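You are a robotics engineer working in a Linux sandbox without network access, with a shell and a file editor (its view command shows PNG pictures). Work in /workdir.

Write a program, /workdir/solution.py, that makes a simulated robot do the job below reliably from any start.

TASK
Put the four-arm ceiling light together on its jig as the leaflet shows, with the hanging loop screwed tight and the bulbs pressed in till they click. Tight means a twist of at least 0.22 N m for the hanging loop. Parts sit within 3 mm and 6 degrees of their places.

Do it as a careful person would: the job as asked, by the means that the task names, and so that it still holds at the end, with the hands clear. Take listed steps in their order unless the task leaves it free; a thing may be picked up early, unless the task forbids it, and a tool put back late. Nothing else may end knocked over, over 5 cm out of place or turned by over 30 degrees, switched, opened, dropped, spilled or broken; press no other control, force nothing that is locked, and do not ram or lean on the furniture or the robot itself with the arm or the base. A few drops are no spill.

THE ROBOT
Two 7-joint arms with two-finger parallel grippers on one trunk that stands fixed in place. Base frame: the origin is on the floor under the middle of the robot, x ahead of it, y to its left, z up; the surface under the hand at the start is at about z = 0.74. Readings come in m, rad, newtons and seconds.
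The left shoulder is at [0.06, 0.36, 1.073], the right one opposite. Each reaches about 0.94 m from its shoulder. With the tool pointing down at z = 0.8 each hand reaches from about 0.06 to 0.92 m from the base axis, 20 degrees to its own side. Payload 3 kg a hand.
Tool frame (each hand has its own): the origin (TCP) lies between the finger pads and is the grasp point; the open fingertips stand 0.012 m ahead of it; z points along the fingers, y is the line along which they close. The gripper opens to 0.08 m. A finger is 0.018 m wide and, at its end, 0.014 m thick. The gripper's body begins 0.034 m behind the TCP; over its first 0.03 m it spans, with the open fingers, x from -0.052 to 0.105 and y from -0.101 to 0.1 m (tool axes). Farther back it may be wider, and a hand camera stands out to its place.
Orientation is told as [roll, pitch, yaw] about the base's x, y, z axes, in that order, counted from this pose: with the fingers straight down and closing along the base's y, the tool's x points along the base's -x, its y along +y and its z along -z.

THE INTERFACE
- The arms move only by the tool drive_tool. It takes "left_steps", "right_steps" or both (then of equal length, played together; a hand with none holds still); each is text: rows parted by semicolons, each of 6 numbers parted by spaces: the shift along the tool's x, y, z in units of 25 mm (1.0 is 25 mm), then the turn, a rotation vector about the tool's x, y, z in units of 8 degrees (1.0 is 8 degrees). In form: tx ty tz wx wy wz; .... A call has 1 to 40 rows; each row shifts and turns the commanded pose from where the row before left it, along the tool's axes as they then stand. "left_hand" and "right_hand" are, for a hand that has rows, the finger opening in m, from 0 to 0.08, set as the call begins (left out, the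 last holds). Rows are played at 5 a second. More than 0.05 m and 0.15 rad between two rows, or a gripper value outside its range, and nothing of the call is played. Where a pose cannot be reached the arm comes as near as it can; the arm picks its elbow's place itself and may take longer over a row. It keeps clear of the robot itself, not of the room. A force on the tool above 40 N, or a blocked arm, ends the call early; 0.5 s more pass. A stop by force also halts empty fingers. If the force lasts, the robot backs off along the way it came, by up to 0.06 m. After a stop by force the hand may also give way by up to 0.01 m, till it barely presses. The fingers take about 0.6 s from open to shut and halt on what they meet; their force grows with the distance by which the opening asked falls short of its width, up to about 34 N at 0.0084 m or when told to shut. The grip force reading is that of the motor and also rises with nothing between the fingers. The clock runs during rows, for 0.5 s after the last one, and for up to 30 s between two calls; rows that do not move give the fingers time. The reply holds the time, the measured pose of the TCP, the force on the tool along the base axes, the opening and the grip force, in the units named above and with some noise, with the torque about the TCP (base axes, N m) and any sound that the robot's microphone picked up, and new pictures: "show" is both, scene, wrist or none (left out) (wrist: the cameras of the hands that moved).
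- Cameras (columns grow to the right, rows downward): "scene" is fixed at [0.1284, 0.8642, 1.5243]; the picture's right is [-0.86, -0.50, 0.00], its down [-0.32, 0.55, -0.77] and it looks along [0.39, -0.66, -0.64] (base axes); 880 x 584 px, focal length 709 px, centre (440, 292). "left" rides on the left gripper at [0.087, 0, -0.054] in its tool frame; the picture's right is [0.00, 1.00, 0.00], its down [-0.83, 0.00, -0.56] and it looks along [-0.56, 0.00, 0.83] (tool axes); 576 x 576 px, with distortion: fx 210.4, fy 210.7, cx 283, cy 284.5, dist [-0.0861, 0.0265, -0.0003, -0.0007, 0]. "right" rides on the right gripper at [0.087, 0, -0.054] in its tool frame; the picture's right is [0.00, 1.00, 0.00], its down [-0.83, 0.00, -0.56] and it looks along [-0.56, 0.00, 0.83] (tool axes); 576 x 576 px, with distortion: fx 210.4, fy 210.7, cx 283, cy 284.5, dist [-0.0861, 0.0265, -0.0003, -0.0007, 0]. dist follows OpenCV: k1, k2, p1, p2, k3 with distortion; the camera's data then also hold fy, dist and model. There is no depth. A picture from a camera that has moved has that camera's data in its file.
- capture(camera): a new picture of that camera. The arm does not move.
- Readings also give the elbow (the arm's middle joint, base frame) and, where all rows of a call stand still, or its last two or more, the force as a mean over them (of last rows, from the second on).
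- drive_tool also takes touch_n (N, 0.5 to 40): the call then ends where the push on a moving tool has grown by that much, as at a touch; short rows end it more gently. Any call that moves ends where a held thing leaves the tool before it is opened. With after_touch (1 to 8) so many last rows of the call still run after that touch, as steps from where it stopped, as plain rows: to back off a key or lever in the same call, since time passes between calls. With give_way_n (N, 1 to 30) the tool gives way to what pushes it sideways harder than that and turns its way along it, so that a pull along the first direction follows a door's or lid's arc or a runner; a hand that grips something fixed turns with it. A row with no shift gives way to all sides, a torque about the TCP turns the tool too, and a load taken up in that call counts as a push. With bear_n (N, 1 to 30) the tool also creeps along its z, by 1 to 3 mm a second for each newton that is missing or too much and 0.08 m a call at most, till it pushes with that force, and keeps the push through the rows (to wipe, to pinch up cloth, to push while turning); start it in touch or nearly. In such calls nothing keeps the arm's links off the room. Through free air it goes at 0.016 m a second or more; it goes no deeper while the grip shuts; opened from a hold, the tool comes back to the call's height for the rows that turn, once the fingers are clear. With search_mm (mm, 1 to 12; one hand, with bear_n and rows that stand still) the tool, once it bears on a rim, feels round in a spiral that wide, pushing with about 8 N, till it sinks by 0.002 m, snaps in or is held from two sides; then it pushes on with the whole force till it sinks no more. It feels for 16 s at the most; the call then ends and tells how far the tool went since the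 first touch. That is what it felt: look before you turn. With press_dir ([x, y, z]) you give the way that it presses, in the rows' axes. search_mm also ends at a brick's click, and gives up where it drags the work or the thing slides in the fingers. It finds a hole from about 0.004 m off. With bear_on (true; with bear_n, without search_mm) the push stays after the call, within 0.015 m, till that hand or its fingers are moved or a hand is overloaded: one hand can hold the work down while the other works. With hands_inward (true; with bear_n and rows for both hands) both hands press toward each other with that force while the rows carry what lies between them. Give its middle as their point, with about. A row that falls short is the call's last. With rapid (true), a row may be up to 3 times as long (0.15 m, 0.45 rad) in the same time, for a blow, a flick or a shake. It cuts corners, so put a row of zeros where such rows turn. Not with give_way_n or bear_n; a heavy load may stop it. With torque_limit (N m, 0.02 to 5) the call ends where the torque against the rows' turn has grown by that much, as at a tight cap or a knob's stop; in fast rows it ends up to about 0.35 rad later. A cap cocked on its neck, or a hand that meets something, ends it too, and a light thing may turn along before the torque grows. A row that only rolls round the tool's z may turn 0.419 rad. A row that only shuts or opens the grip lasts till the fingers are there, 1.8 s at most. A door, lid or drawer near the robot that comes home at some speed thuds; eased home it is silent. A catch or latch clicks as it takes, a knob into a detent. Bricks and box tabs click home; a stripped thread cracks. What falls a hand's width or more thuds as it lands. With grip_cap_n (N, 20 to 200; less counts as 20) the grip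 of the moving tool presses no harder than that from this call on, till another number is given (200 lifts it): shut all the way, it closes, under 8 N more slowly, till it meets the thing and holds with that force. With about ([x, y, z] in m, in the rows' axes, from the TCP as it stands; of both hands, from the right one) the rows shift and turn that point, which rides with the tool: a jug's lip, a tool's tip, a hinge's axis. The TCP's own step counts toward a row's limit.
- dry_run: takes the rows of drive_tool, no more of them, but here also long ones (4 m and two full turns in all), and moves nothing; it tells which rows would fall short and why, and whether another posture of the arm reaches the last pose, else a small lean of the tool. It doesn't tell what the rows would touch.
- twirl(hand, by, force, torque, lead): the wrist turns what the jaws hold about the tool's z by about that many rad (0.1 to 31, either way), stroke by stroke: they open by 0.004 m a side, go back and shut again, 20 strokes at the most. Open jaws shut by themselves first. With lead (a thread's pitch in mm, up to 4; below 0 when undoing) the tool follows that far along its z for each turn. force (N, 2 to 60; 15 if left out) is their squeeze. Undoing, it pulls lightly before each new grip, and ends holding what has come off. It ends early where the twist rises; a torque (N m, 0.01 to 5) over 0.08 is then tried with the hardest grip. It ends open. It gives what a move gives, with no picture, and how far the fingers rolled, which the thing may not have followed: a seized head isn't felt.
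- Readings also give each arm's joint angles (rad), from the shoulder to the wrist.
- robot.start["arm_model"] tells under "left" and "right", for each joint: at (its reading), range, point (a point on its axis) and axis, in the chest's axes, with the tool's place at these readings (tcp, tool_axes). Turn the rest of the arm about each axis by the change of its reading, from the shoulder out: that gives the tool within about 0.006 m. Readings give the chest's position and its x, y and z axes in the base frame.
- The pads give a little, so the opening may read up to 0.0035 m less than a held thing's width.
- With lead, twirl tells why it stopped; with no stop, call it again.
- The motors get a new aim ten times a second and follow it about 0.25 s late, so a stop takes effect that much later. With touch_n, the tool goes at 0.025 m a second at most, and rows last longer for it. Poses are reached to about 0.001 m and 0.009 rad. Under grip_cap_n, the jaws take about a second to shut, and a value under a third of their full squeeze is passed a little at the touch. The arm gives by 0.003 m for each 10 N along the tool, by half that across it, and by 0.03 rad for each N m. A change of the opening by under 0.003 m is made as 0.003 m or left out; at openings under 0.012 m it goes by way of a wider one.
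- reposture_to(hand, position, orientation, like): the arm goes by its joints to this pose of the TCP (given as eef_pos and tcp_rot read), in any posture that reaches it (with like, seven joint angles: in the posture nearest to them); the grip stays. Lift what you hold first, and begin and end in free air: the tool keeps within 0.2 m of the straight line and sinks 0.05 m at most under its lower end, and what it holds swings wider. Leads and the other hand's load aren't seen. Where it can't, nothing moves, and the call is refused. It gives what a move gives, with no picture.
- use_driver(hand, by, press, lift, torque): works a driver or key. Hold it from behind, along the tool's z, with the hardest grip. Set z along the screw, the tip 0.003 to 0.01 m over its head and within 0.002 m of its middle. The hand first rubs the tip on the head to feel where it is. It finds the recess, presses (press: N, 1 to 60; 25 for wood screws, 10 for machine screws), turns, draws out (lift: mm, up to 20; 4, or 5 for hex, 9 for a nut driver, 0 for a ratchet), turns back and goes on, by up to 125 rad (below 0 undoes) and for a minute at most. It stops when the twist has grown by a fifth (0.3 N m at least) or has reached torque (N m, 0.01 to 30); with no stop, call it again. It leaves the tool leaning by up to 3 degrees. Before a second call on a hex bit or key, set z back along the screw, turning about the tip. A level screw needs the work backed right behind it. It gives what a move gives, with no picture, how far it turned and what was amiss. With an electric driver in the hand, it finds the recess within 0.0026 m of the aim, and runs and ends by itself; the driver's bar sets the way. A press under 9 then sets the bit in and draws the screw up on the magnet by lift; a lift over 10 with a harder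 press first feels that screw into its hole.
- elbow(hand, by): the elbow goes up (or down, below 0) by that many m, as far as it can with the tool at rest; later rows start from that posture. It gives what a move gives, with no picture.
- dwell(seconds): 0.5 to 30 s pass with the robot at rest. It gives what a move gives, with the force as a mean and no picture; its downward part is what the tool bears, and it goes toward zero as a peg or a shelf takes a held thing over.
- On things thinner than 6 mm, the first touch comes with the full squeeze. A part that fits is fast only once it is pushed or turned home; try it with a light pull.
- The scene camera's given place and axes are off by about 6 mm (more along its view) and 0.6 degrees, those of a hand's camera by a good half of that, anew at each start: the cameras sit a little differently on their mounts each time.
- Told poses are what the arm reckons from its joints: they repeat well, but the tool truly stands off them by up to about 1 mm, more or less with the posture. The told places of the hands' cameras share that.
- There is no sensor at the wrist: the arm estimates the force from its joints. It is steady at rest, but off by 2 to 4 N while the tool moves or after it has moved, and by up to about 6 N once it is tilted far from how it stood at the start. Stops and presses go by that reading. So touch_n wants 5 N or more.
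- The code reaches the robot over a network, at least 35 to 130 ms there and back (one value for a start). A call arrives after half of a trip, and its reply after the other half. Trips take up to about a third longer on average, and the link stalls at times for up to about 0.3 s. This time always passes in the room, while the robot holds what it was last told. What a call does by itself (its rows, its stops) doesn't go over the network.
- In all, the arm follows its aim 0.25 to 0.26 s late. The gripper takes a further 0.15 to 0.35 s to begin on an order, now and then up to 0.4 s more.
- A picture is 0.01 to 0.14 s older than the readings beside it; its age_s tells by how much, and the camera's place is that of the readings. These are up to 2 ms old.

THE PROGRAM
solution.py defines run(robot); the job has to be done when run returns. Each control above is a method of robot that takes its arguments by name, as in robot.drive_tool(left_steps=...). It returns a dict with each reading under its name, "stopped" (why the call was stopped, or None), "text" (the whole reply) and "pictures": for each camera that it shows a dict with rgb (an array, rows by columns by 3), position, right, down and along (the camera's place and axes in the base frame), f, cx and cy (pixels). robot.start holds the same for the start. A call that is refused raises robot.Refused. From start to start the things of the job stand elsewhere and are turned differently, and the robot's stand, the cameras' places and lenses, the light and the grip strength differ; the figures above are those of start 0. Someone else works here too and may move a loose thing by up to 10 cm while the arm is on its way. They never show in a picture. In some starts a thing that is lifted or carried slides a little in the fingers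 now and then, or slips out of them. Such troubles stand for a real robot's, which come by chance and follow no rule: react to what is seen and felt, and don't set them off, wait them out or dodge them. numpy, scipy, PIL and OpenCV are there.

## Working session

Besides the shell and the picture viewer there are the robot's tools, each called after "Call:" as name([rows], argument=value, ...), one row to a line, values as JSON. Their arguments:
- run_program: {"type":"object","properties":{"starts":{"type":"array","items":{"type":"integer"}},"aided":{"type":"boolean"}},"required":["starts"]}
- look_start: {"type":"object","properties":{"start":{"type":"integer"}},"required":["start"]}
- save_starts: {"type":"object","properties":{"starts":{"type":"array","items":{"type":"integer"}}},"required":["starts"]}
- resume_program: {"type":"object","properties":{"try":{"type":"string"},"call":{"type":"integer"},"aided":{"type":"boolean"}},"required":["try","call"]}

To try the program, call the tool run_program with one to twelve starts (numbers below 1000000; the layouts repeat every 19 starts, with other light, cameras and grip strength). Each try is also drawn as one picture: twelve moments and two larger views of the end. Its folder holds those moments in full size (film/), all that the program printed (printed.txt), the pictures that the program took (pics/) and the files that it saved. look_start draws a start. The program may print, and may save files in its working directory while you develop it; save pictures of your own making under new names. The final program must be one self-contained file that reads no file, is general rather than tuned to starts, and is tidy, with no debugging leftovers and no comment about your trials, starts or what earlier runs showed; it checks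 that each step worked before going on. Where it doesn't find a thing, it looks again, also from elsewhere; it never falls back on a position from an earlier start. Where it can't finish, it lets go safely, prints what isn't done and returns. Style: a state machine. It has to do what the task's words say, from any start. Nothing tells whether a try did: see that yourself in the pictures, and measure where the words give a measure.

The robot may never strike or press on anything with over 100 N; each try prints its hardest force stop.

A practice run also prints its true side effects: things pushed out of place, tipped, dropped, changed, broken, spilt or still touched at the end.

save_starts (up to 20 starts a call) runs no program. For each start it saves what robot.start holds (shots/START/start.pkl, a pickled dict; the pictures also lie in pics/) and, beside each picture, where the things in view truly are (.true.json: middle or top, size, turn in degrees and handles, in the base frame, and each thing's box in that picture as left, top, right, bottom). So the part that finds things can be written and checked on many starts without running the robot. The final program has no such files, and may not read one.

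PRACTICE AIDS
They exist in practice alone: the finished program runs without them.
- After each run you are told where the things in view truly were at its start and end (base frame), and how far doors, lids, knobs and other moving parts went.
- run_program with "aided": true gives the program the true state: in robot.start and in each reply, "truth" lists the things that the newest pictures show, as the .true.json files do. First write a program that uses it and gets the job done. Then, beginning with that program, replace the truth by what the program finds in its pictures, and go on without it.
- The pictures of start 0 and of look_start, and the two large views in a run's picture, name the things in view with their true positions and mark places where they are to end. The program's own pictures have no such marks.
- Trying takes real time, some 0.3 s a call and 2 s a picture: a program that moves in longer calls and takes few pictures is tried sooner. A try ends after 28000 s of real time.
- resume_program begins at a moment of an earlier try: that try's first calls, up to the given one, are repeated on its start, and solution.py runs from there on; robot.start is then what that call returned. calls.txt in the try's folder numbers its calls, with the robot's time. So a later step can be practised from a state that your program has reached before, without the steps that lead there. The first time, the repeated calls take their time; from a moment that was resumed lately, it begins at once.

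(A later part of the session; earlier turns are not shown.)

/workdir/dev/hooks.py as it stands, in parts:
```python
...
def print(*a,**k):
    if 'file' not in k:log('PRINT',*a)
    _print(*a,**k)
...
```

```bash
cd /workdir; cat src/g_hand.py; cat src/a_head.py; cat src/c_parts.py
```

```text
# ------------------------------------------------------------------- hands

class Chain:
    """The kinematics of one arm, for many postures at once."""

    def __init__(self, model, chest):
        self.rest, self.limits = np.array(model["at"]), np.array(model["range"])
        self.points, self.axes = np.array(model["point"]) + chest, unit(np.array(model["axis"]))
        self.mirror = -np.sign(self.axes[0, 2])
        self.tool = pose(model["tcp"] + chest, Rotation.from_matrix(np.transpose(model["tool_axes"])).as_matrix())

    def forward(self, angles):
        """Tool poses, and the points and axes of the joints."""
        frames = np.tile(np.eye(4), (len(angles), 1, 1))
        points, axes = [], []
        for point, axis, by in zip(self.points, self.axes, (angles - self.rest).T):
            points.append(frames[:, :3, :3] @ point + frames[:, :3, 3])
            axes.append(frames[:, :3, :3] @ axis)
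            joint = np.tile(np.eye(4), (len(angles), 1, 1))
            joint[:, :3, :3] = Rotation.from_rotvec(by[:, None] * axis).as_matrix()
            joint[:, :3, 3] = point - joint[:, :3, :3] @ point
            frames = frames @ joint
        return frames @ self.tool, np.stack(points, 1), np.stack(axes, 1)

    def solve(self, tools):
        """Postures with the elbow up for tool poses, and how far each stays from the joints' limits."""
        tools = np.reshape(tools, (-1, 4, 4))
        wrists = tools[:, :3, 3] - 0.2 * tools[:, :3, 2] - self.points[0]
        angles = np.tile([0.0, 0.4, 0.0, 2.0, 0.0, 0.9, 0.0], (len(tools), 1))
        angles[:, 0] = -self.mirror * np.arctan2(wrists[:, 1], wrists[:, 0])
        angles[:, 6] = angles[:, 0] + self.mirror * np.arctan2(-tools[:, 0, 1], tools[:, 1, 1])
        for _ in range(22):
            reached, points, axes = self.forward(angles)
            turning = Rotation.from_matrix(tools[:, :3, :3] @ reached[:, :3, :3].transpose(0, 2, 1)).as_rotvec()
            error = np.c_[tools[:, :3, 3] - reached[:, :3, 3], 0.3 * turning]
            slopes = np.concatenate([np.cross(axes, reached[:, None, :3, 3] - points), 0.3 * axes], 2)
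            slopes[:, 2] = 0
            step = np.linalg.solve(slopes @ slopes.transpose(0, 2, 1) + 2e-4 * np.eye(7), slopes @ error[..., None])
            angles += np.clip(step[..., 0], -0.4, 0.4)
            angles[:, :6] = np.clip(angles[:, :6], *self.limits[:6].T)
        middle = self.limits[6].mean()
        angles[:, 6] = middle + wrap(angles[:, 6] - middle)
        leeway = np.minimum(angles - self.limits[:, 0], self.limits[:, 1] - angles)
        leeway[:, [3, 5]] = np.minimum(leeway[:, [3, 5]], angles[:, [3, 5]] - [0.5, 0.1])    # straight elbow, wrist
        return angles, np.where(np.linalg.norm(error, axis=1) < MM, leeway.min(1), -1.0)


def between(start, end, share):
    swing = turn_vector(end[:3, :3] @ start[:3, :3].T)
    return pose(start[:3, 3] + share * (end[:3, 3] - start[:3, 3]), turn(share * swing) @ start[:3, :3])


def stepped(path, stride, swing):
    """The poses along a path, no farther apart than stride and swing."""
    poses = [path[0]]
    for start, end in zip(path, path[1:]):
        change = inverse(start) @ end
        count = max(np.linalg.norm(change[:3, 3]) / stride, np.linalg.norm(turn_vector(change[:3, :3])) / swing)
        count = max(1, math.ceil(count - 1e-6))
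        poses += [between(start, end, (k + 1) / count) for k in range(count)]
    return poses


def nearest_on(poses, tool):
    """The pose of a path that lies nearest to the tool."""
    fine = stepped(poses, 0.2 * MM, 1.0)
    return min(fine, key=lambda each: np.linalg.norm((each - tool)[:3, 3]))


def rows_of(poses):
    changes = [inverse(start) @ end for start, end in zip(poses, poses[1:])]
    rows = [np.r_[c[:3, 3] / (25 * MM), turn_vector(c[:3, :3]) / (8 * DEG)] for c in changes]
    return "; ".join(" ".join(f"{value:.5f}" for value in row) for row in rows)


class Hand:
    """One arm with its gripper and camera."""

    def __init__(self, robot, side):
        self.robot, self.side = robot, side
        self.chain = Chain(robot.start["arm_model"][side], np.array(robot.start["chest position"]))
        self.mount = np.eye(4)
        self.heard_click = False
        self.failures = []      # poses at which it tried in vain to take or place something
        self.way_back = []      # its last route, from the end to the start
        self.outward = 1 if side == "left" else -1
        self.parking = self.mirrored(0.30, 0.60, 1.15)
        self.read(robot.start)
        self.aim = self.tool

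    def mirrored(self, x, y, z, yaw=0, pitch=0):
        """A pose that is told for the left hand (in degrees), for this hand."""
        return pose([x, y * self.outward, z], tool_rotation(yaw * DEG * self.outward, pitch * DEG))

    @property
    def parked(self):
        return apart(self.tool[:3, 3], self.parking[:3, 3]) < 0.03

    @property
    def twisted(self):
        """Whether the shoulder has swung over, which soon brings its joints to their ends."""
        return abs(self.angles[2]) > 1.7

    def read(self, reply):
        def reading(name):
            return np.array(reply[f"{self.side}_{name}"], float)

        roll, pitch, yaw = reading("tcp_rot")
        self.tool = pose(reading("eef_pos"), tool_rotation(yaw, pitch, roll))
        self.angles, self.width = reading("joint angles"), float(reading("width"))
        self.force = reading("mean force" if f"{self.side}_mean force" in reply else "wrist_force")
        self.torque = reading("torque")
        self.reply = reply
        self.heard_click = self.heard_click or "heard: snap" in reply["text"]
        self.stopped = reply["stopped"] or ("out of reach" if "hand out of reach" in reply["text"] else "")
        return reply

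    def drive(self, path, stride=0.04, swing=0.13, opening=None, rest=0, **options):
        """Moves through the poses, then rests for some rows.  Tells whether it got to the end."""
        poses = stepped([self.aim, *path], stride, swing)
        poses += poses[-1:] * rest
        if opening is not None:
            options[f"{self.side}_hand"] = float(np.clip(opening, 0, 0.08))
        for first in range(0, len(poses) - 1, 40):
            self.read(self.robot.drive_tool(**{f"{self.side}_steps": rows_of(poses[first:first + 41])}, **options))
            if self.stopped:
                self.aim = nearest_on(poses, self.tool) if "on the row's line" in self.stopped else self.tool
                return False
        self.aim = poses[-1]
        return True

    def rise(self, by, **options):
        return self.drive([shifted(self.aim, Z * by)], stride=0.012, **options)

    def lower(self, tool, touch=7):
        """Goes slowly to a pose, or till it touches something.  Tells how far above the pose it is."""
        near = between(tool, self.aim, min(8 * MM / max(np.linalg.norm((tool - self.aim)[:3, 3]), MM), 1))
        self.drive(stepped([near, tool], 1.6 * MM, 0.13), stride=0.004, rest=1, touch_n=touch)
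        return self.tool[2, 3] - tool[2, 3]

    def creep(self, way, by):
        """Edges along a direction against the friction of what it holds, till the readings show that it has gone so far."""
        start, idle = self.tool, self.force
        for _ in range(8):
            left = by - (self.tool - start)[:3, 3] @ way
            if left < 0.2 * MM or (idle - self.force) @ way > 10:
                break
            self.drive([shifted(self.aim, way * np.clip(left, 0.5 * MM, MM))], rest=2)

    def grip(self, opening):
        self.drive([], rest=1, opening=opening)

    def spin(self, angle, swing, **options):
        """Turns about the tool's own axis."""
        return self.drive([self.aim @ pose(rotation=turn(Z * angle * k / 3)) for k in (1, 2, 3)], swing=swing, **options)

    def straighten(self):
        """Takes up the usual posture, if the arm has left it.  The hand must be in free air."""
        (angles,), (leeway,) = self.chain.solve([self.tool])
        if leeway > 0 and np.abs(angles - self.angles).max() > 0.6:
            try:
                self.read(self.robot.reposture_to(hand=self.side, position=self.tool[:3, 3].tolist(), like=angles.tolist(),
                                                  orientation=list(self.reply[f"{self.side}_tcp_rot"])))
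            except self.robot.Refused:
                return
            self.aim = self.tool

    def settle(self):
        """Corrects the reckoned aim by where the tool has come to rest in free air."""
        self.aim = pose(self.tool[:3, 3], between(self.aim, self.tool, 0.4)[:3, :3])

    def look(self):
        self.drive([], rest=2, show="wrist")
        self.settle()
        return View(self.reply["pictures"][self.side], self.tool, self.width, self.mount)
"""Puts the four-arm ceiling light together on its jig.

Order of the leaflet: arms, column, hanging loop, dishes, candle tubes, bulbs.

The hand cameras are calibrated on the grain of the bench.  Parts are found by
their colour and then measured by fitting their outlines to the pictures, on
the bench and again in the fingers.  Every grasp and move is checked against
what was seen.  A state machine at the end of this file runs the job.

Lengths are in metres, except in the drawings of the parts (millimetres).
A pose is a 4 x 4 matrix in the base frame.
"""
import collections
import enum
import functools
import itertools
import math

import cv2
import numpy as np
from scipy import ndimage
from scipy.optimize import least_squares
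from scipy.spatial import ConvexHull, cKDTree
from scipy.spatial.transform import Rotation

MM = 0.001
DEG = math.pi / 180
BENCH = 0.74
X, Y, Z = np.eye(3)
SIDES = ("left", "right")


# ---------------------------------------------------------------- geometry

def unit(v):
    return v / np.maximum(np.linalg.norm(v, axis=-1, keepdims=True), 1e-12)


def turn(vector):
    """Rotation matrix of a rotation vector."""
    return cv2.Rodrigues(np.asarray(vector, float))[0]


def turn_vector(rotation):
    return Rotation.from_matrix(rotation).as_rotvec()


def pose(position=(0, 0, 0), rotation=np.eye(3)):
    matrix = np.eye(4)
    matrix[:3, :3] = rotation
    matrix[:3, 3] = position
    return matrix


def inverse(matrix):
    back = matrix[:3, :3].T
    return pose(-back @ matrix[:3, 3], back)


def apply(matrix, points):
    return points @ matrix[:3, :3].T + matrix[:3, 3]


def shifted(matrix, by):
    return pose(matrix[:3, 3] + by, matrix[:3, :3])


def turned_about(matrix, vector, pivot):
    rotation = turn(vector)
    return pose(pivot + rotation @ (matrix[:3, 3] - pivot), rotation @ matrix[:3, :3])


def angle_between(a, b):
    return math.atan2(np.linalg.norm(np.cross(a, b)), np.dot(a, b))


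def turn_onto(a, b):
    """The shortest rotation vector that takes direction a to direction b."""
    return unit(np.cross(a, b)) * angle_between(a, b)


def wrap(angle):
    return (angle + math.pi) % (2 * math.pi) - math.pi


def heading(v):
    return math.atan2(v[1], v[0])


def level(angle):
    return np.array([math.cos(angle), math.sin(angle), 0.0])


def tool_rotation(yaw=0.0, pitch=0.0, roll=0.0):
    return turn(Z * yaw) @ turn(Y * pitch) @ turn(X * roll) @ np.diag([-1.0, 1.0, -1.0])


def yaw_of(tool):
    return heading(tool[:3, 1]) - math.pi / 2


def apart(a, b):
    """The distance between two points, seen from above."""
    return np.linalg.norm(a[:2] - b[:2])


# --------------------------------------------------- drawings of the parts

LINE = "line"
BRASS, BLACK, PALE, WOOD = range(4)
QUARTERS = [k * math.pi / 2 for k in range(4)]

JIG = Shape(
    Lathe(BRASS, (0, 25), (38, 25), (38, 58.8, LINE), (3.9, 58.8), (3.9, 155.2, LINE), (0, 155.2)),
    Lathe(WOOD, (0, 0), (46, 0), (46, 25, LINE), (0, 25)),
    *[Block(WOOD, (101, -14, -1), (129, 14, 35), a) for a in QUARTERS],
    *[Block(WOOD, (0, -14, -1), (105, 14, 9), a) for a in QUARTERS],
    cuts=[Block(BRASS, (13.9, -5.1, 48), (38, 5.1, 58.8), a) for a in QUARTERS]
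    + [Block(BRASS, (14.2, -4.8, 48.3), (40, 4.8, 60), a) for a in QUARTERS])

RACK = Shape(Block(WOOD, (-45, -45, -1), (45, 45, 15)),
             *[Block(BLACK, (23.5, 23.5, 10), (32.5, 32.5, 15.1), a) for a in QUARTERS])

SLEEVE = Shape(Lathe(WOOD, (19, 0), (28, 0), (28, 144), (25, 150), (20, 150, LINE), (19, 149)),
               Lathe(BLACK, (0, 0), (19.5, 0), (19.5, 149), (0, 149)))

ARM = Shape(
    Block(BRASS, (-100.5, -4.5, 13.2), (0, 4.5, 24.2)),
    Block(BRASS, (-100.5, -4.5, 0), (-88.6, 4.5, 14)),
    Lathe(BRASS, (0, 0), (10.7, 0, LINE), (6, 6), (8.8, 10), (8.8, 23), (12.9, 26), (12.9, 29, LINE), (0, 29)),
    Lathe(BLACK, (0, 28), (8.45, 28), (8.45, 73.8), (7.3, 75), (6.1, 75, LINE), (5.4, 73.5), (5.4, 63), (0, 63)))

COLUMN = Shape(
    Lathe(BRASS, (4.4, 0), (38, 0), (38, 3, LINE), (14, 11), (8.5, 16), (11.5, 20), (15.8, 32), (16.8, 42),
          (12.5, 56), (8.2, 70), (12, 79), (12, 85, LINE), (4.4, 85, LINE)))

LOOP = Shape(
    Lathe(BRASS, (0, 12), (4.3, 12), (4.3, 0, LINE), (10.45, 0, LINE), (10.45, 13, LINE), (6.5, 18.8), (0, 18.8)),
    Ring(BRASS, 31.7, 13.5, 2.6))

DISH = Shape(
    Lathe(PALE, (9.15, 0, LINE), (18, 0), (28.7, 6), (28.7, 14.3, LINE), (26, 14.3, LINE), (25.5, 8), (17, 4),
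          (9.15, 4, LINE)))

TUBE = Shape(Lathe(PALE, (9.4, 0, LINE), (11.75, 0, LINE), (11.75, 41.2, LINE), (9.4, 41.2, LINE)))

BULB = Shape(
    Lathe(PALE, (0, 0), (4.7, 0, LINE), (4.7, 13.5), (0, 13.5)),
    Lathe(PALE, (0, 12.5), (5.4, 12.5), (10.3, 17.5), (12.4, 24), (12.3, 31), (9.7, 43), (5.7, 52), (1.7, 58),
          (0, 58.5)))

SOCKET_RADIUS = 115 * MM    # from the rod to a socket of the finished light
RACK_TOP = 15 * MM
POST_TOP = 35 * MM          # heights on the jig, over the bench
HUB_TOP = 59 * MM
COLUMN_TOP = 85 * MM        # over its own foot
CUP_TOP = 29 * MM           # heights on an arm, over its foot
DISH_FLOOR = 33 * MM
BULB_FOOT = 64.5 * MM
BULB_TIP = 58.5 * MM        # over its own foot
THREAD = 6.5 * MM           # how far over its seat the loop rests before it is screwed down
PITCH = 1 * MM
# How far over its seat each part enters it.
ENTRY = {ARM: 24 * MM, COLUMN: 96 * MM, LOOP: 4.5 * MM, DISH: 46 * MM, TUBE: 42 * MM, BULB: 10.5 * MM}
# How far over its seat it may be let go: a dish or a tube slides the rest of the way.
LET_GO = {ARM: 5 * MM, COLUMN: 5 * MM, LOOP: 2.5 * MM, DISH: 36 * MM, TUBE: 32 * MM, BULB: 5 * MM}


FINGER = np.array([(12, 9, 0, 14.3), (-6, 9, 0, 14.5), (-7, 9, 7, 15), (-22, 10.3, 14, 26), (-35, 10.5, 13, 26.5)]) * MM


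def finger_sections(opening):
    """Corners of the cross-sections of both fingers, tip first, in the tool frame."""
    return np.array([[[(front * half, side * (opening / 2 + y), z)
                       for front, y in ((1, inner), (1, outer), (-1, outer), (-1, inner))]
                      for z, half, inner, outer in FINGER] for side in (-1, 1)])
```

```bash
cd /workdir; ls runs/055_start171/film | head -30; cat runs/055_start171/printed.txt; for s in 160 161 162 163 164 165 166 167 168 169 170 171; do echo $s $(tail -1 runs/055_start$s/calls.txt | cut -c1-80); done; cat dev/last.py; cat dev/dev.sh; ls dev
```

```text
00_0s.png
01_43s.png
02_115s.png
03_167s.png
04_273s.png
05_441s.png
06_620s.png
07_961s.png
08_1139s.png
09_1331s.png
10_1642s.png
11_1856s.png
The light is put together.
160 677 2069.6 s drive_tool
161 613 1943.3 s drive_tool
162 584 1818.8 s drive_tool
163 628 1893.3 s drive_tool
164 655 2017.8 s drive_tool
165 668 2063.1 s drive_tool
166 610 1787.2 s drive_tool
167 593 1807.0 s drive_tool
168 554 1695.5 s drive_tool
169 621 1860.8 s drive_tool
170 621 1967.1 s drive_tool
171 601 1856.0 s drive_tool
exec(open('/workdir/dev/env.py').read())
run,a,b=sys.argv[1],int(sys.argv[2]),int(sys.argv[3]);ims=[]
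for f in sorted(glob.glob(f'/workdir/runs/{run}/pics/*.png')):
    k=int(os.path.basename(f).split('_')[0])
    if a<=k<=b and 'scene' not in f:
        T=tool_from(f[:-3]+'json');print(os.path.basename(f),(T[:3,3]*1e3).round(),'lean %.0f yaw %.0f'%(math.degrees(math.acos(-T[2,2])),yaw_of(T)/DEG))
        im=Image.open(f).convert('RGB').crop((88,40,488,440)).rotate(180).resize((344,344));ImageDraw.Draw(im).text((4,4),str(k),fill='yellow');ims.append(im)
sheet(ims)
cd /workdir; python dev/build.py src/z_run.py dev/hooks.py && python -c "import solution"
a.png
acc.py
acc2.py
b.png
both.sh
build.py
c.png
cal1.pkl
cal10.pkl
cal11.pkl
cal12.pkl
cal13.pkl
cal14.pkl
cal15.pkl
cal16.pkl
cal17.pkl
cal18.pkl
cal19.pkl
cal2.pkl
cal3.pkl
cal4.pkl
cal5.pkl
cal6.pkl
cal7.pkl
cal8.pkl
cal9.pkl
cam.py
clutter1.pkl
clutter10.pkl
clutter11.pkl
clutter12.pkl
clutter13.pkl
clutter14.pkl
clutter15.pkl
clutter16.pkl
clutter17.pkl
clutter18.pkl
clutter19.pkl
clutter2.pkl
clutter3.pkl
clutter4.pkl
clutter5.pkl
clutter6.pkl
clutter7.pkl
clutter8.pkl
clutter9.pkl
col.pkl
dev.sh
dims.py
dr.sh
drops.py
e1.py
ed.py
env.py
faults.txt
found1.pkl
found10.pkl
found11.pkl
found12.pkl
found13.pkl
found14.pkl
found15.pkl
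found16.pkl
found17.pkl
found18.pkl
found19.pkl
found2.pkl
found3.pkl
found4.pkl
found5.pkl
found6.pkl
found7.pkl
found8.pkl
found9.pkl
gaps.py
hooks.py
last.py
lg.sh
lib0.py
lint.py
m0.png
m1.png
m2.png
m3.png
m4.png
mont.py
o1
o2
resume.txt
rl.py
src_025
src_026
src_027
src_029
src_030
src_032
src_034
src_041
src_043
src_046
src_047
src_049
src_052
src_053
src_055
st.py
sum.py
t1.py
t10.py
t11.py
t12.py
t13.py
t14.py
t15.py
t16.py
t17.py
t18.py
t19.py
t2.py
t20.py
t21.py
t22.py
t23.py
t24.py
t25.py
t26.py
t27.py
t28.py
t29.py
t3.py
t30.py
t31.py
t32.py
t33.py
t4.py
t40.py
t41.py
t42.py
t43.py
t44.py
t45.py
t46.py
t5.py
t50.py
t51.py
t6.py
t60.py
t7.py
t70.py
t71.py
t72.py
t73.py
t74.py
t8.py
t9.py
truth.txt
u1.py
u2.py
u3.py
u4.py
u5.py
u6.py
u7.py
u8.py
u9.py
v1.py
v10.py
v11.py
v2.py
v3.py
v4.py
v5.py
v6.py
v7.py
v8.py
v9.py
ver0.pkl
ver1.pkl
x1.py
x10.py
x11.py
x2.py
x3.py
x4.py
x5.py
x6.py
x7.py
x8.py
x9.py
xlib.py
y1.py
y2.py
y3.py
y4.py
y5.py
y6.py
y7.py
y8.py
```

```bash
cd /workdir; cat dev/hooks.py; cat dev/acc2.py; cat dev/rl.py; cat dev/env.py; python - <<'E'
from PIL import Image
im=Image.open('/workdir/runs/055_start171/film.png');print(im.size)
E
```

```text
# ---- dev hooks: logging and checkpoints (not part of the final program)
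import pickle,os,time,io,traceback,resource
np.set_printoptions(precision=1,suppress=True,linewidth=220)
DEV=dict(call=0,t=0.0,truth=[],job=None,f=None,t0=time.time(),looks={})
SHAPES=dict(JIG=JIG,RACK=RACK,SLEEVE=SLEEVE,ARM=ARM,COLUMN=COLUMN,LOOP=LOOP,DISH=DISH,TUBE=TUBE,BULB=BULB)
SN={v:k for k,v in SHAPES.items()}
def log(*a):
    if DEV['f'] is None:DEV['f']=open('log.txt','a')
    print(f"[{DEV['call']:4d} {DEV['t']:6.0f}]",*a,file=DEV['f'],flush=True)
def statics():
    S={('shape',k):v for k,v in SHAPES.items()}
    S.update({('rest',i):r for i,r in enumerate(RESTS)});S.update({('up',SN[k]):r for k,r in UPRIGHT.items()})
    S.update({('tum',SN[k]):r for k,r in TUMBLED.items()})
    S.update({('state',s.name):s for s in State})
    return S
def dump(obj,robot):
    ids={id(v):k for k,v in statics().items()};ids[id(robot)]=('robot',0)
    class P(pickle.Pickler):
        def persistent_id(s,o):
            if isinstance(o,type) and globals().get(o.__name__) is o:return ('class',o.__name__)
            if isinstance(o,dict) and 'pictures' in o:return ('reply',0)
            return ids.get(id(o))
    b=io.BytesIO();P(b,2).dump(obj);return __import__('zlib').compress(b.getvalue(),1)
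def load(data,robot):
    S=statics();S['robot',0]=robot;S['reply',0]=robot.start if robot else {}
    class U(pickle.Unpickler):
        def persistent_load(s,k):return globals()[k[1]] if k[0]=='class' else S[tuple(k)]
    return U(io.BytesIO(__import__('zlib').decompress(data))).load()
class Spy:
    def __init__(s,robot):s._r=robot;s.start=robot.start;s.Refused=robot.Refused
    def __getattr__(s,name):
        def call(**k):
            try:r=getattr(s._r,name)(**k)
            except s.Refused as e:
                log('REFUSED',name,e);raise
            DEV['call']+=1;DEV['t']=r['time']
            if r.get('pictures'):DEV['truth']=r.get('truth',[])
            extra=[l for l in r['text'].split('\n') if l and not l.startswith(('stops so','left_','right_','time','chest','left joints','right joints','picture'))]
            side=k.get('hand') or ('left' if 'left_steps' in k else 'right')
            opts={a:(np.round(b,4).tolist() if not isinstance(b,str) else b) for a,b in k.items() if not a.endswith('_steps')}
            n=len(k.get(side+'_steps','').split(';'))
            with open('moves.txt','a') as f:
                print(f"[{DEV['call']:4d} {DEV['t']:6.1f}]",name[:5],side[0],n,opts,'->',np.array(r[side+'_eef_pos'])*1e3,np.degrees(r[side+'_tcp_rot']),'F',np.array(r.get(side+'_mean force',r[side+'_wrist_force'])),'T',r[side+'_torque'],'w',round(r[side+'_width']*1e3,1),'q',r[side+'_joint angles'],extra or '',file=f)
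            if extra and not any('as much as was asked' in e for e in extra):log('   !',[e[:150] for e in extra])
            return r
        return call
def true_centre(shape,place):
    return apply(place,{ARM:np.array([-.04375,0,.0375]),BULB:Z*.028,COLUMN:Z*.0425,DISH:Z*.007,TUBE:Z*.0205}.get(shape,shape.middle))
def vs_truth(shape,place):
    key={ARM:'arm',BULB:'bulb',COLUMN:'column',DISH:'dish',TUBE:'tube',LOOP:'loop'}.get(shape)
    c=true_centre(shape,place);T=[t for t in DEV['truth'] if key and key in t['name']]
    if not T:return ''
    t=min(T,key=lambda t:np.linalg.norm(t['centre']-c))
    s=f"ERR {(c-t['centre'])*1e3} tilt {math.degrees(angle_between(place[:3,2],Z)):.1f}/{t['tilt']}"
    if shape is ARM:s+=f" dyaw {math.degrees(wrap(heading(place[:3,0])-t['yaw']*DEG)):.1f}"
    return s
def wrapm(cls,name,after):
    f=getattr(cls,name)
    def g(s,*a,**k):
        r=f(s,*a,**k);after(s,r,*a,**k);return r
    setattr(cls,name,g)
def _look(h,v):
    R=v.told[:3,:3]
    with open('looks.pkl','ab') as f:
        pickle.dump(dict(call=DEV['call'],side=h.side,pic=dict(position=v.told[:3,3],right=R[:,0],down=R[:,1],along=R[:,2],f=v.focal[0],fy=v.focal[1],cx=v.centre[0],cy=v.centre[1],dist=v.lens),tool=v.tool,opening=v.opening,mount=h.mount,truth=DEV['truth']),f)
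wrapm(Hand,'look',_look)
_settle=Hand.settle
def settle(h):
    e=(h.tool-h.aim)[:3,3]*1e3;r=np.degrees(turn_vector(h.tool[:3,:3]@h.aim[:3,:3].T))
    log('    settle',e,r)
    _settle(h)
Hand.settle=settle
wrapm(Job,'tighten',lambda j,r:log('  NOTE tight',j.bench.loop_seat.fast,'idle',j.idle_twist))
wrapm(Bench,'support',lambda b,r,t,*a,**k:log('    support',SN[t.shape],t.middle*1e3,None if r is None else round(r,2),vs_truth(t.shape,t.place)))
_measure=measure
def measure(shape,place,views,ways,*a,**k):
    r=_measure(shape,place,views,ways,*a,**k);DEV['last']=(r[1],(r[0]-place)[:3,3]*1e3,np.degrees(turn_vector(r[0][:3,:3]@place[:3,:3].T)))
    return r
def last():return 'sup %.2f moved %s %s'%DEV['last']
def _held(j,r,v):
    DEV['last']=(Outline(j.move.thing.shape,j.hold,[v],[(JIG,j.bench.jig.place)],True).support(),*DEV['last'][1:])
    log('    hold',r,last(),vs_truth(j.move.thing.shape,v.tool@j.hold))
wrapm(Job,'measure_hold',_held)
wrapm(Job,'measure_seat',lambda j,r,seat,*a:log('    seat',last(),None if r is None else r[:3,3]*1e3))
wrapm(Hand,'lower',lambda h,r,tool,*a,**k:log('    lower gap %.1f'%(r*1e3),'xy',(h.tool-tool)[:2,3]*1e3,'F',h.force,'stop' if h.stopped else ''))
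wrapm(Hand,'grip',lambda h,r,o:o==0 and log('    grip w %.1f'%(h.width*1e3)))
wrapm(Job,'follow_route',lambda j,r,h,end,*a,**k:r or log('    ROUTE FAILED',h.side,end[:3,3]*1e3,h.stopped))
def describe(m):
    if m.thing is None:return 'no move'
    g=m.grip
    if isinstance(g,Drag):return f'{m.hand.side} {SN[m.thing.shape]} {m.thing.middle*1e3} cost {m.cost:.1f} DRAG z {m.tool[2,:3].round(2).tolist()} by {(m.goal-m.thing.place)[:2,3]*1e3}'
    if isinstance(g,Pinch):return f'{m.hand.side} {SN[m.thing.shape]} {m.thing.middle*1e3} cost {m.cost:.1f} PINCH {g.point*1e3} z {m.tool[2,:3].round(2).tolist()} -> ASIDE {m.goal[:3,3]*1e3} {m.goal[2,2]:.2f} {m.taker and m.taker.side}'
    return f"{m.hand.side} {SN[m.thing.shape]} {m.thing.middle*1e3} cost {m.cost:.1f} along {g.point[2]*1e3:.0f} aside {g.aside*1e3:.0f} skew {g.skew/DEG:.0f} pitch {g.pitch/DEG:.0f} open {g.opening*1e3:.0f} yaw {yaw_of(m.tool)/DEG:.0f} -> {'SEAT' if m.seat else 'ASIDE'} {m.goal[:3,3]*1e3}"
def dev_step(job,state,robot):
    DEV['job']=job
    os.makedirs('ck',exist_ok=True)
    if DEV['call']!=DEV.get('ckcall'):
        DEV['ckcall']=DEV['call'];open(f"ck/{DEV['call']}_{DEV['t']:.1f}.ck",'wb').write(dump((job,state,DEV['call']),robot))
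    c=time.process_time();log(state.name)
    return c
def _wrap_state(name):
    f=getattr(Job,name)
    def g(job):
        c=dev_step(job,State[name.upper()],DEV['robot']);DEV['state']=name
        if name=='choose' and (DEV['t']>FAULT.get('until',1e9) or FAULT.get('arms') and job.bench.seats[0].part or FAULT.get('arms') and len(job.bench.open_seats(ARM))<4):return State.DONE
        try:r=f(job)
        except Exception:
            log(traceback.format_exc());raise
        if name=='inspect':log('  INSPECTED')
        if name=='choose' and r is State.APPROACH:log('  MOVE',describe(job.move),'cpu %.1f'%(time.process_time()-c))
        if name in('survey','search') and job.bench:log('  missing',{SN[k]:v for k,v in job.bench.missing().items()},'cal',len(job.calibrated),'cpu %.1f'%(time.process_time()-c))
        if name in('survey',) and job.bench:
            for t in job.bench.things:log('     ',SN[t.shape],t.middle*1e3,'%.2f'%t.score,'tilt %.0f'%math.degrees(angle_between(t.place[:3,2],Z)))
        return r
    setattr(Job,name,g)
for _s in State:
    if _s is not State.DONE:_wrap_state(_s.name.lower())
FAULT=eval(open('/workdir/dev/faults.txt').read())
_drive=Hand.drive
def drive(h,path,stride=0.04,swing=0.13,**k):
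    job=DEV['job']
    if job.hold is not None and h is job.move.hand and stride==0.022 and DEV.get('state')=='carry' and DEV.get('rolled') is not job.move:
        DEV['rolled']=job.move;rng=DEV.setdefault('rng',np.random.default_rng(int(abs(job.bench.jig.place[:2,3].sum())*1e6)+FAULT.get('seed',0)))
        name=SN[job.move.thing.shape];n=DEV.setdefault('drops',collections.Counter())
        poses=stepped([h.aim,*path],stride,swing)
        if rng.random()<FAULT.get(name,0) and n[name]<2 and len(poses)>8:
            n[name]+=1;m=rng.integers(2,min(len(poses)-4,16 if rng.random()<FAULT.get("early",.75) else 999))
            if not _drive(h,poses[1:m],stride=0.023,swing=0.135):return False
            _drive(h,poses[m:m+3],stride=0.023,swing=0.135,opening=h.width+0.02)
            _drive(h,[],rest=2);_drive(h,[],rest=3,opening=0)
            log('PRINT injected drop',name,h.tool[:3,3]*1e3)
            h.stopped='the held thing left the tool';return False
    return _drive(h,path,stride,swing,**k)
Hand.drive=drive
_lu=Job.line_up
def line_up(j):
    tool=_lu(j);m=j.move
    if tool is not None and FAULT.get('miss') and m.thing.shape is ARM:
        n=DEV.setdefault('miss',{}).setdefault(id(m.seat),[len(DEV['miss']),0]);n[1]+=1
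        off,times=FAULT['miss'][n[0]%len(FAULT['miss'])]
        if n[1]<=times:
            d=m.goal[:3,:3]@np.array([*off,0])*MM;tool=shifted(tool,d);log('PRINT injected miss',off)
            m.hand.drive([shifted(m.hand.aim,d)],stride=0.004)
    if tool is not None and FAULT.get('offs') and m.thing.shape is not ARM:
        n=DEV.setdefault('offs',collections.Counter());n[id(m.seat)]+=1
        rng=DEV.setdefault('rng2',np.random.default_rng(int(abs(j.bench.jig.place[:2,3].sum())*1e6)))
        if n[id(m.seat)]<=1 and rng.random()<(1 if m.thing.shape in (COLUMN,LOOP) else .6):
            d=level(rng.random()*7)*rng.uniform(*FAULT['offs'])*MM;tool=shifted(tool,d);log('PRINT injected off',SN[m.thing.shape],d*1e3)
            m.hand.drive([shifted(m.hand.aim,d)],stride=0.004)
    return tool
Job.line_up=line_up
_hl=Job.hangs_level
def hangs_level(j):
    r=_hl(j);log('    level',r)
    if not r and FAULT.get('blind',0)>DEV.get('blind',0):DEV['blind']=DEV.get('blind',0)+1;log('PRINT injected blind');return True
    return r
Job.hangs_level=hangs_level
wrapm(Bench,'hook_out',lambda b,r,t,v:r and log('NOTE hook out',vs_truth(ARM,t.place)))
wrapm(Bench,'askew',lambda b,r,tol:log('  NOTE askew',tol*1e3,[(t.middle[:2]*1e3,s*1e3) for t,s in r],'|',np.array([[(x.part.place-x.place)[:3,3]@a.place[:3,1]*1e3 for x in b.seats if x.under is a and x.part] for a in b.seats[:4]] if not b.open_seats() else []).tolist().__repr__()[:0],' '.join('%.0f:'%(heading(a.place[:3,0])/DEG)+','.join('%.1f'%((x.part.place-x.place)[:3,3]@a.place[:3,1]*1e3) for x in b.seats if x.under is a and x.part) for a in b.seats[:4])))
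def _crept(h,r,way,by):
    log('  NOTE creep by %.1f'%(by*1e3),'aim-tool',(h.aim-h.tool)[:2,3]*1e3,'F',h.force)
    if FAULT.get('pull'):
        z,f,aim=h.tool[2,3],h.force[2],h.aim
        h.drive([shifted(h.aim,Z*3*MM)],stride=.001,rest=3);log('  NOTE pull dz %.1f dF %.1f'%((h.tool[2,3]-z)*1e3,h.force[2]-f));h.drive([aim],stride=.001,rest=2)
wrapm(Hand,'creep',_crept)
ASKEW=FAULT.get('askew',ASKEW*1e3)*MM
_push=Job.push_for_click
def push(j,hand,seat):
    if FAULT.get('nopress') and j.hold is not None and j.counts[State.PRESS]%2:
        seat.fast=hand.heard_click;log('PRINT injected no press',seat.fast);return
    _push(j,hand,seat);log('    click',seat.fast,hand.force)
Job.push_for_click=push
_ft=find_tumbled
def find_tumbled(views,shape,*a):
    c=time.process_time();t=_ft(views,shape,*a);log('NOTE tumbled',SN[shape],len(views),t and (t.middle*1e3,round(t.score,2),vs_truth(shape,t.place)),'cpu %.0f'%(time.process_time()-c));return t
_find=find
def find(views,wanted,low,high,known=()):
    r=_find(views,wanted,low,high,known)
    for t in r[1][:4]:log('    hint',SN[t.shape],t.middle*1e3,round(t.score,2))
    for t in r[0] if len(known)>1 else []:log('NOTE found',SN[t.shape],t.middle*1e3,round(t.score,2),vs_truth(t.shape,t.place))
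    return r
_print=print
def print(*a,**k):
    if 'file' not in k:log('PRINT',*a)
    _print(*a,**k)
def run(robot):
    cv2.setNumThreads(1);robot=DEV['robot']=Spy(robot);DEV['t']=robot.start['time']
    if robot.start['time']>0:
        import glob
        folder=open('/workdir/dev/resume.txt').read().split()[0]
        f,=glob.glob(f"/workdir/runs/{folder}*/ck/*_{robot.start['time']:.1f}.ck")
        job,state,DEV['call']=load(open(f,'rb').read(),robot)
        robot.start['arm_model']=pickle.load(open('/workdir/shots/0/start.pkl','rb'))['arm_model']
        for k,v in Job(robot).__dict__.items():job.__dict__.setdefault(k,v)
        job.bench.open_to_the_end=set(job.bench.open_to_the_end);job.bench.__dict__.setdefault('hints',[]);job.move and job.move.__dict__.setdefault('missed',None)
        for t in job.bench.things:
            if t.rest in TUMBLED.values():t.place=right_way_up(t.shape,t.place)
        job.run(state)
    else:Job(robot).run()
    log('END real %.0f cpu %.0f mem %d'%(time.time()-DEV['t0'],time.process_time(),resource.getrusage(0).ru_maxrss/1024))
import sys,glob,pickle,re,math,numpy as np
np.set_printoptions(precision=1,suppress=True,linewidth=200,sign=' ')
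for a in sys.argv[1:]:
  for d in sorted(glob.glob(f'/workdir/runs/{a}*')):
    f=open(d+'/looks.pkl','rb');T={}
    while True:
        try:r=pickle.load(f)
        except EOFError:break
        T[r['call']]=r['truth']
    L=open(d+'/log.txt').read().split('\n')
    first=lambda pat:next((int(l[1:5]) for l in L if re.search(pat,l)),None)
    m=re.search(r'JIG \[ *([-\d.]+) +([-\d.]+)',open(d+'/log.txt').read())
    hub=np.array([round(float(m[1])/50)*50,round((float(m[2])-30)/50)*50+30])/1e3
    marks=[first('MOVE.*COLUMN.*SEAT'),first(r'\] SCREW'),first('MOVE.*DISH.*SEAT'),first('MOVE.*TUBE.*SEAT'),first('MOVE.*BULB.*SEAT'),10**6]
    s=d.split('/')[-1][:3]+' '+d.split('start')[1]
    for c in marks:
        if c is None:continue
        st={}
        for k in sorted(T):
            if k>c+3:break
            for t in T[k]:
                v=np.array(t['centre'][:2])-hub
                if 'arm' in t['name'] and abs(t['centre'][2]-.812)<.002 and np.linalg.norm(v)<.08:st[int(math.atan2(v[1],v[0])//(math.pi/2))]=(t['yaw']%90)-45
        s+=' | '+' '.join('%2d'%st.get(q,9) for q in (-2,-1,0,1))
    last={}
    for k in sorted(T)[-6:]:
        for t in T[k]:
            v=np.array(t['centre'][:2])-hub;q=int(math.atan2(v[1],v[0])//(math.pi/2));u=np.array([math.cos((q+.5)*math.pi/2),math.sin((q+.5)*math.pi/2)])
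            if 'dish' in t['name'] and t['centre'][2]>.8:last[q]=np.linalg.norm(v-.115*u)*1e3
    print(s,'| dish',np.array([last.get(q,0) for q in (-2,-1,0,1)]))
exec(open('/workdir/dev/env.py').read())
def looks(run):
    out={};d=glob.glob(f'/workdir/runs/{run}')[0];f=open(d+'/looks.pkl','rb')
    while True:
        try:r=pickle.load(f)
        except EOFError:break
        r['dir']=d;out[r['call']]=r
    pics=[p for p in sorted(glob.glob(d+'/pics/*.png'),key=lambda p:int(os.path.basename(p).split('_')[0])) if 'scene' not in p]
    pos=np.array([json.load(open(p[:-3]+'json'))['position'] for p in pics]);k=0
    for r in out.values():
        while k<len(pics) and np.abs(pos[k]-r['pic']['position']).max()>1e-6:k+=1
        r['file']=pics[k] if k<len(pics) else None;k+=1
    return out
def view_of(r):
    return View(dict(r['pic'],rgb=np.array(Image.open(r['file']).convert('RGB'))),r['tool'],r['opening'],r['mount'])
def crop(v,point,half=0.05,size=430):
    d=np.linalg.norm(point-v.eye);uv=v.project(np.array([point]))[0];h=half*v.focal[0]/d
    z=size/2/h;M=np.array([[z,0,size/2-uv[0]*z],[0,z,size/2-uv[1]*z]])
    return Image.fromarray(cv2.warpAffine(v.rgb,M,(size,size),flags=cv2.INTER_CUBIC)).rotate(180)
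def devmod():
    g=globals()
    exec(compile(open('/workdir/src/z_run.py').read(),'z_run','exec'),g)
    src=open('/workdir/dev/hooks.py').read()
    exec(src[:src.index('class Spy')].replace("open('log.txt','a')","sys.stdout"),g)
def ck(run,call):
    fs=glob.glob(f'/workdir/runs/{run}/ck/*.ck');f=max((f for f in fs if int(os.path.basename(f).split('_')[0])<=call),key=lambda f:int(os.path.basename(f).split('_')[0]))
    return load(open(f,'rb').read(),None)
devmod()
_h=open('/workdir/dev/hooks.py').read();exec(_h[_h.index('def describe'):_h.index('def dev_step')])
exec(_h[_h.index('def true_centre'):_h.index('def wrapm')])
import glob,pickle,time,sys,os,json
for _f in sorted(glob.glob('/workdir/src/[a-y]_*.py')): exec(compile(open(_f).read(),_f,'exec'))
from PIL import Image,ImageDraw
np.set_printoptions(precision=2,suppress=True,linewidth=200)
def tool_of(r,side):
    a=r[side+'_tcp_rot'];return pose(r[side+'_eef_pos'],tool_rotation(a[2],a[1],a[0]))
def survey(n,cal=True):
    st,o=pickle.load(open(glob.glob(f'/workdir/runs/00[567]_start{n}/survey.pkl')[0],'rb'))
    cf=f'/workdir/dev/cal{n}.pkl';C=pickle.load(open(cf,'rb')) if cal and os.path.exists(cf) else {}
    vs={s:[View(r['pictures'][s],tool_of(r,s),r[s+'_width'],C[s] if C else np.eye(4)) for r in o if r['side']==s] for s in SIDES}
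    T={}
    for r in [st]+o:
        for t in r['truth']:T[(t['name'],tuple(np.round(t['centre'],2)))]=t
    return st,vs,list(T.values())
def truth_pose(t):
    c=np.array(t['centre']);y=t['yaw']*DEG;k=t['name'].split()[1]
    if k=='arm':return k,pose(np.r_[(c+level(y)*0.04375)[:2],BENCH],turn(Z*y))
    if k=='bulb':
        R=turn(Z*(y-math.pi/2))@turn(Y*t['tilt']*DEG);return k,pose(c-R[:,2]*.028,R)
    return k,pose(np.r_[c[:2],BENCH])
def sheet(ims,out='/workdir/dev/a.png',W=1750):
    x=y=h=0;pos=[];ims=[Image.fromarray(i) if isinstance(i,np.ndarray) else i for i in ims]
    for i in ims:
        if x+i.width>W:x=0;y+=h;h=0
        pos.append((x,y));x+=i.width+4;h=max(h,i.height+4)
    im=Image.new('RGB',(W,y+h))
    for i,p in zip(ims,pos):im.paste(i,p)
    im.save(out)
def overlay(items,v,size=430,pad=8,flip=True,focus=None):
    """items: (shape, world pose)"""
    uvs=[]
    for S,T in items:
        p,t=S.outline(apply(inverse(T),v.eye),max(1.0*MM,np.linalg.norm(T[:3,3]-v.eye)/150));uv=v.project(apply(T,p));uvs.append(uv[v.shows(uv)])
    uv=uvs[0] if focus is None else v.project(np.array(focus))
    if len(uv)==0:return Image.new('RGB',(20,20))
    lo=np.clip(uv.min(0)-pad,0,575);hi=np.clip(uv.max(0)+pad,0,575);z=size/max(max(hi-lo),1)
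    M=np.array([[z,0,-lo[0]*z],[0,z,-lo[1]*z]]);im=cv2.warpAffine(v.rgb,M,tuple(np.maximum((hi-lo)*z,2).astype(int)),flags=cv2.INTER_CUBIC)
    for k,uv in enumerate(uvs):
        for u in (uv-lo)*z:cv2.circle(im,tuple(np.round(u).astype(int)),1,[(0,255,255),(255,0,255),(0,255,0)][k%3],-1)
    im=Image.fromarray(im)
    return im.rotate(180) if flip else im
SH={'arm':ARM,'column':COLUMN,'dish':DISH,'tube':TUBE,'bulb':BULB,'loop':LOOP}
def saved(run):
    S=pickle.load(open(glob.glob(f'/workdir/runs/{run}*/saved.pkl')[0],'rb'))
    def f(v):return [f(x) for x in v] if isinstance(v,list) else View(*v['view']) if isinstance(v,dict) and 'view' in v else v
    return {k:f(v) for k,v in S.items()}
def tool_from(f):
    j=json.load(open(f));R=np.array([j['right'],j['down'],j['along']]).T
    C=np.array([[0,1,0],[-.829,0,-.559],[-.559,0,.829]]).T
    Rt=Rotation.from_matrix(R@np.linalg.inv(C)).as_matrix();return pose(np.array(j['position'])-Rt@[.087,0,-.054],Rt)
(1280, 1000)
```

View /workdir/runs/055_start171/film.png

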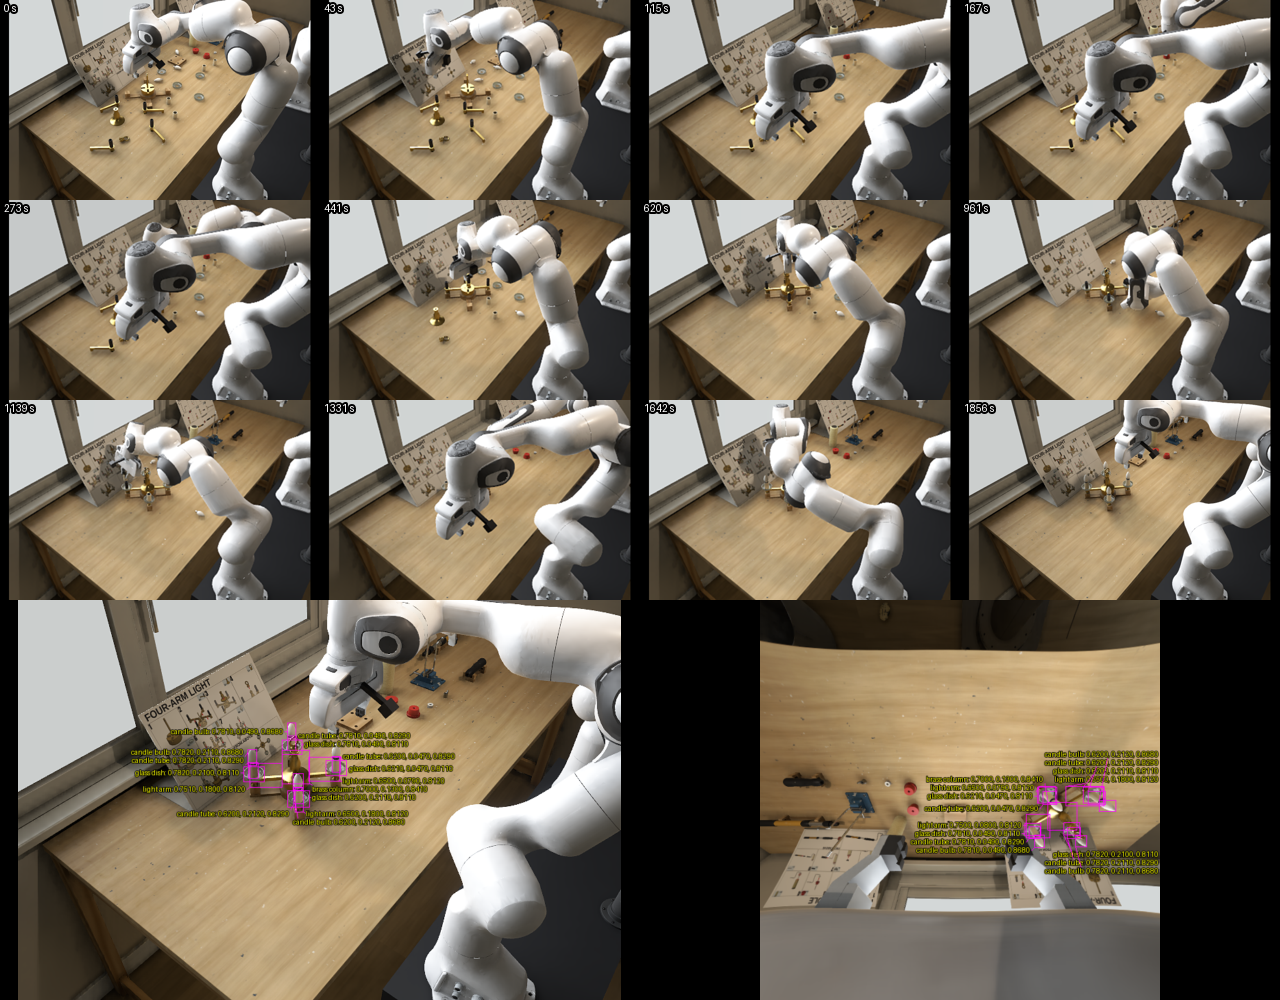

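```bash
cd /workdir; python dev/last.py 055_start171 560 620; tail -45 runs/055_start171/calls.txt | awk '{printf "%s:%s ", $1,$2}'; echo; grep -n "def calibrate" -A45 src/d_view.py | head -80
```

```text
560_left.png [ 632. -143.  823.] lean 45 yaw -150
567_left.png [784. 214. 898.] lean 49 yaw -75
569_left.png [783. 214. 885.] lean 49 yaw -75
581_left.png [782. 215. 914.] lean 50 yaw -75
583_left.png [745. 105. 969.] lean 0 yaw -210
585_left.png [736. 164. 970.] lean 0 yaw -135
587_left.png [702. 299. 931.] lean 0 yaw -90
589_left.png [583. 248. 930.] lean 0 yaw -45
591_left.png [668.  95. 971.] lean 0 yaw 45
593_left.png [618.  49. 916.] lean 0 yaw -165
604_left.png [745. 104. 970.] lean 0 yaw -210
606_left.png [737. 164. 970.] lean 0 yaw -135
608_left.png [702. 297. 930.] lean 0 yaw -90
610_left.png [583. 249. 930.] lean 0 yaw -45
612_left.png [667.  95. 970.] lean 0 yaw 45
615_left.png [782. 208. 918.] lean 1 yaw -150
557:1694.3 558:1695.1 559:1698.3 560:1699.5 561:1700.7 562:1701.8 563:1702.8 564:1704.6 565:1709.2 566:1710.2 567:1715.1 568:1716.0 569:1721.3 570:1722.3 571:1728.4 572:1729.4 573:1737.5 574:1738.5 575:1756.9 576:1757.9 577:1758.8 578:1761.9 579:1763.1 580:1764.3 581:1765.5 582:1766.6 583:1768.4 584:1777.8 585:1779.8 586:1780.8 587:1785.7 588:1786.7 589:1792.0 590:1793.0 591:1799.0 592:1800.0 593:1808.1 594:1809.1 595:1826.9 596:1835.4 597:1836.3 598:1845.0 599:1846.2 600:1854.9 601:1856.0 
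123:def calibrate(views):
124-    """Where a hand camera truly sits on its mount, or None if the pictures do not tell.
125-
126-    Specks of the bench must fall on the same spot in all views."""
127-    told = np.array([view.told for view in views])
128-
129-    def mount_of(x):
130-        return pose(x[:3], turn(x[3:]))
131-
132-    def on_bench(x, which, rays):
133-        frames = (told @ mount_of(x))[which]
134-        down = np.einsum("nij,nj->ni", frames[:, :3, :3], rays)
135-        return frames[:, :2, 3] + down[:, :2] * ((BENCH - frames[:, 2, 3]) / down[:, 2])[:, None]
136-
137-    def misfit(x):
138-        gaps = on_bench(x, first, rays) - on_bench(x, second, partners)
139-        return np.r_[gaps.ravel(), 0.03 * x] / MM
140-
141-    x = np.zeros(6)
142-    for cell, reach in ((1.5 * MM, 18), (1.0 * MM, 4)):
143-        first, second, rays, partners = matched_specks(views, cell, reach)
144-        if len(first) < 40:
145-            return None
146-        for scale in (4, 1.2, 0.4):
147-            x = least_squares(misfit, x, loss="cauchy", f_scale=scale, x_scale=MM).x
148-        for view in views:
149-            view.remount(mount_of(x))
150-    return mount_of(x) if np.median(np.abs(misfit(x))) < 0.8 else None
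151-
152-
153-def matched_specks(views, cell, reach, half=8):
154-    """Pairs of views, with their rays (camera axes) to the same speck of the bench."""
155-    grid = np.stack(np.meshgrid(np.arange(0.25, 1.0, cell), np.arange(-0.7, 0.7, cell), [BENCH], indexing="ij"), -1)
156-    grid = grid[:, :, 0].astype(np.float32)
157-    maps = []
158-    for view in views:
159-        uv = view.project(grid)
160-        tones = sample(view.against_bench(), uv, cv2.INTER_CUBIC)
161-        soft = blur(tones, 2 * MM / cell)
162-        steep = np.hypot(grid[..., 0] - view.eye[0], grid[..., 1] - view.eye[1]) < 1.35 * (view.eye[2] - BENCH)
163-        bare = steep & view.shows(uv) & view.shows(uv + [0, 15])
164-        bare &= (soft[..., 0] > -0.6) & (np.abs(soft[..., 1]) < 0.06) & (np.abs(soft[..., 2]) < 0.14)
165-        grain = blur(tones[..., 0], 1.2 * MM / cell) - blur(tones[..., 0], 4 * MM / cell)
166-        maps.append((grain, cv2.erode(bare.astype(np.uint8), np.ones((2 * half + 5,) * 2))))
167-    pairs, span = [], half + reach
168-    for i, (grain, bare) in enumerate(maps):
```

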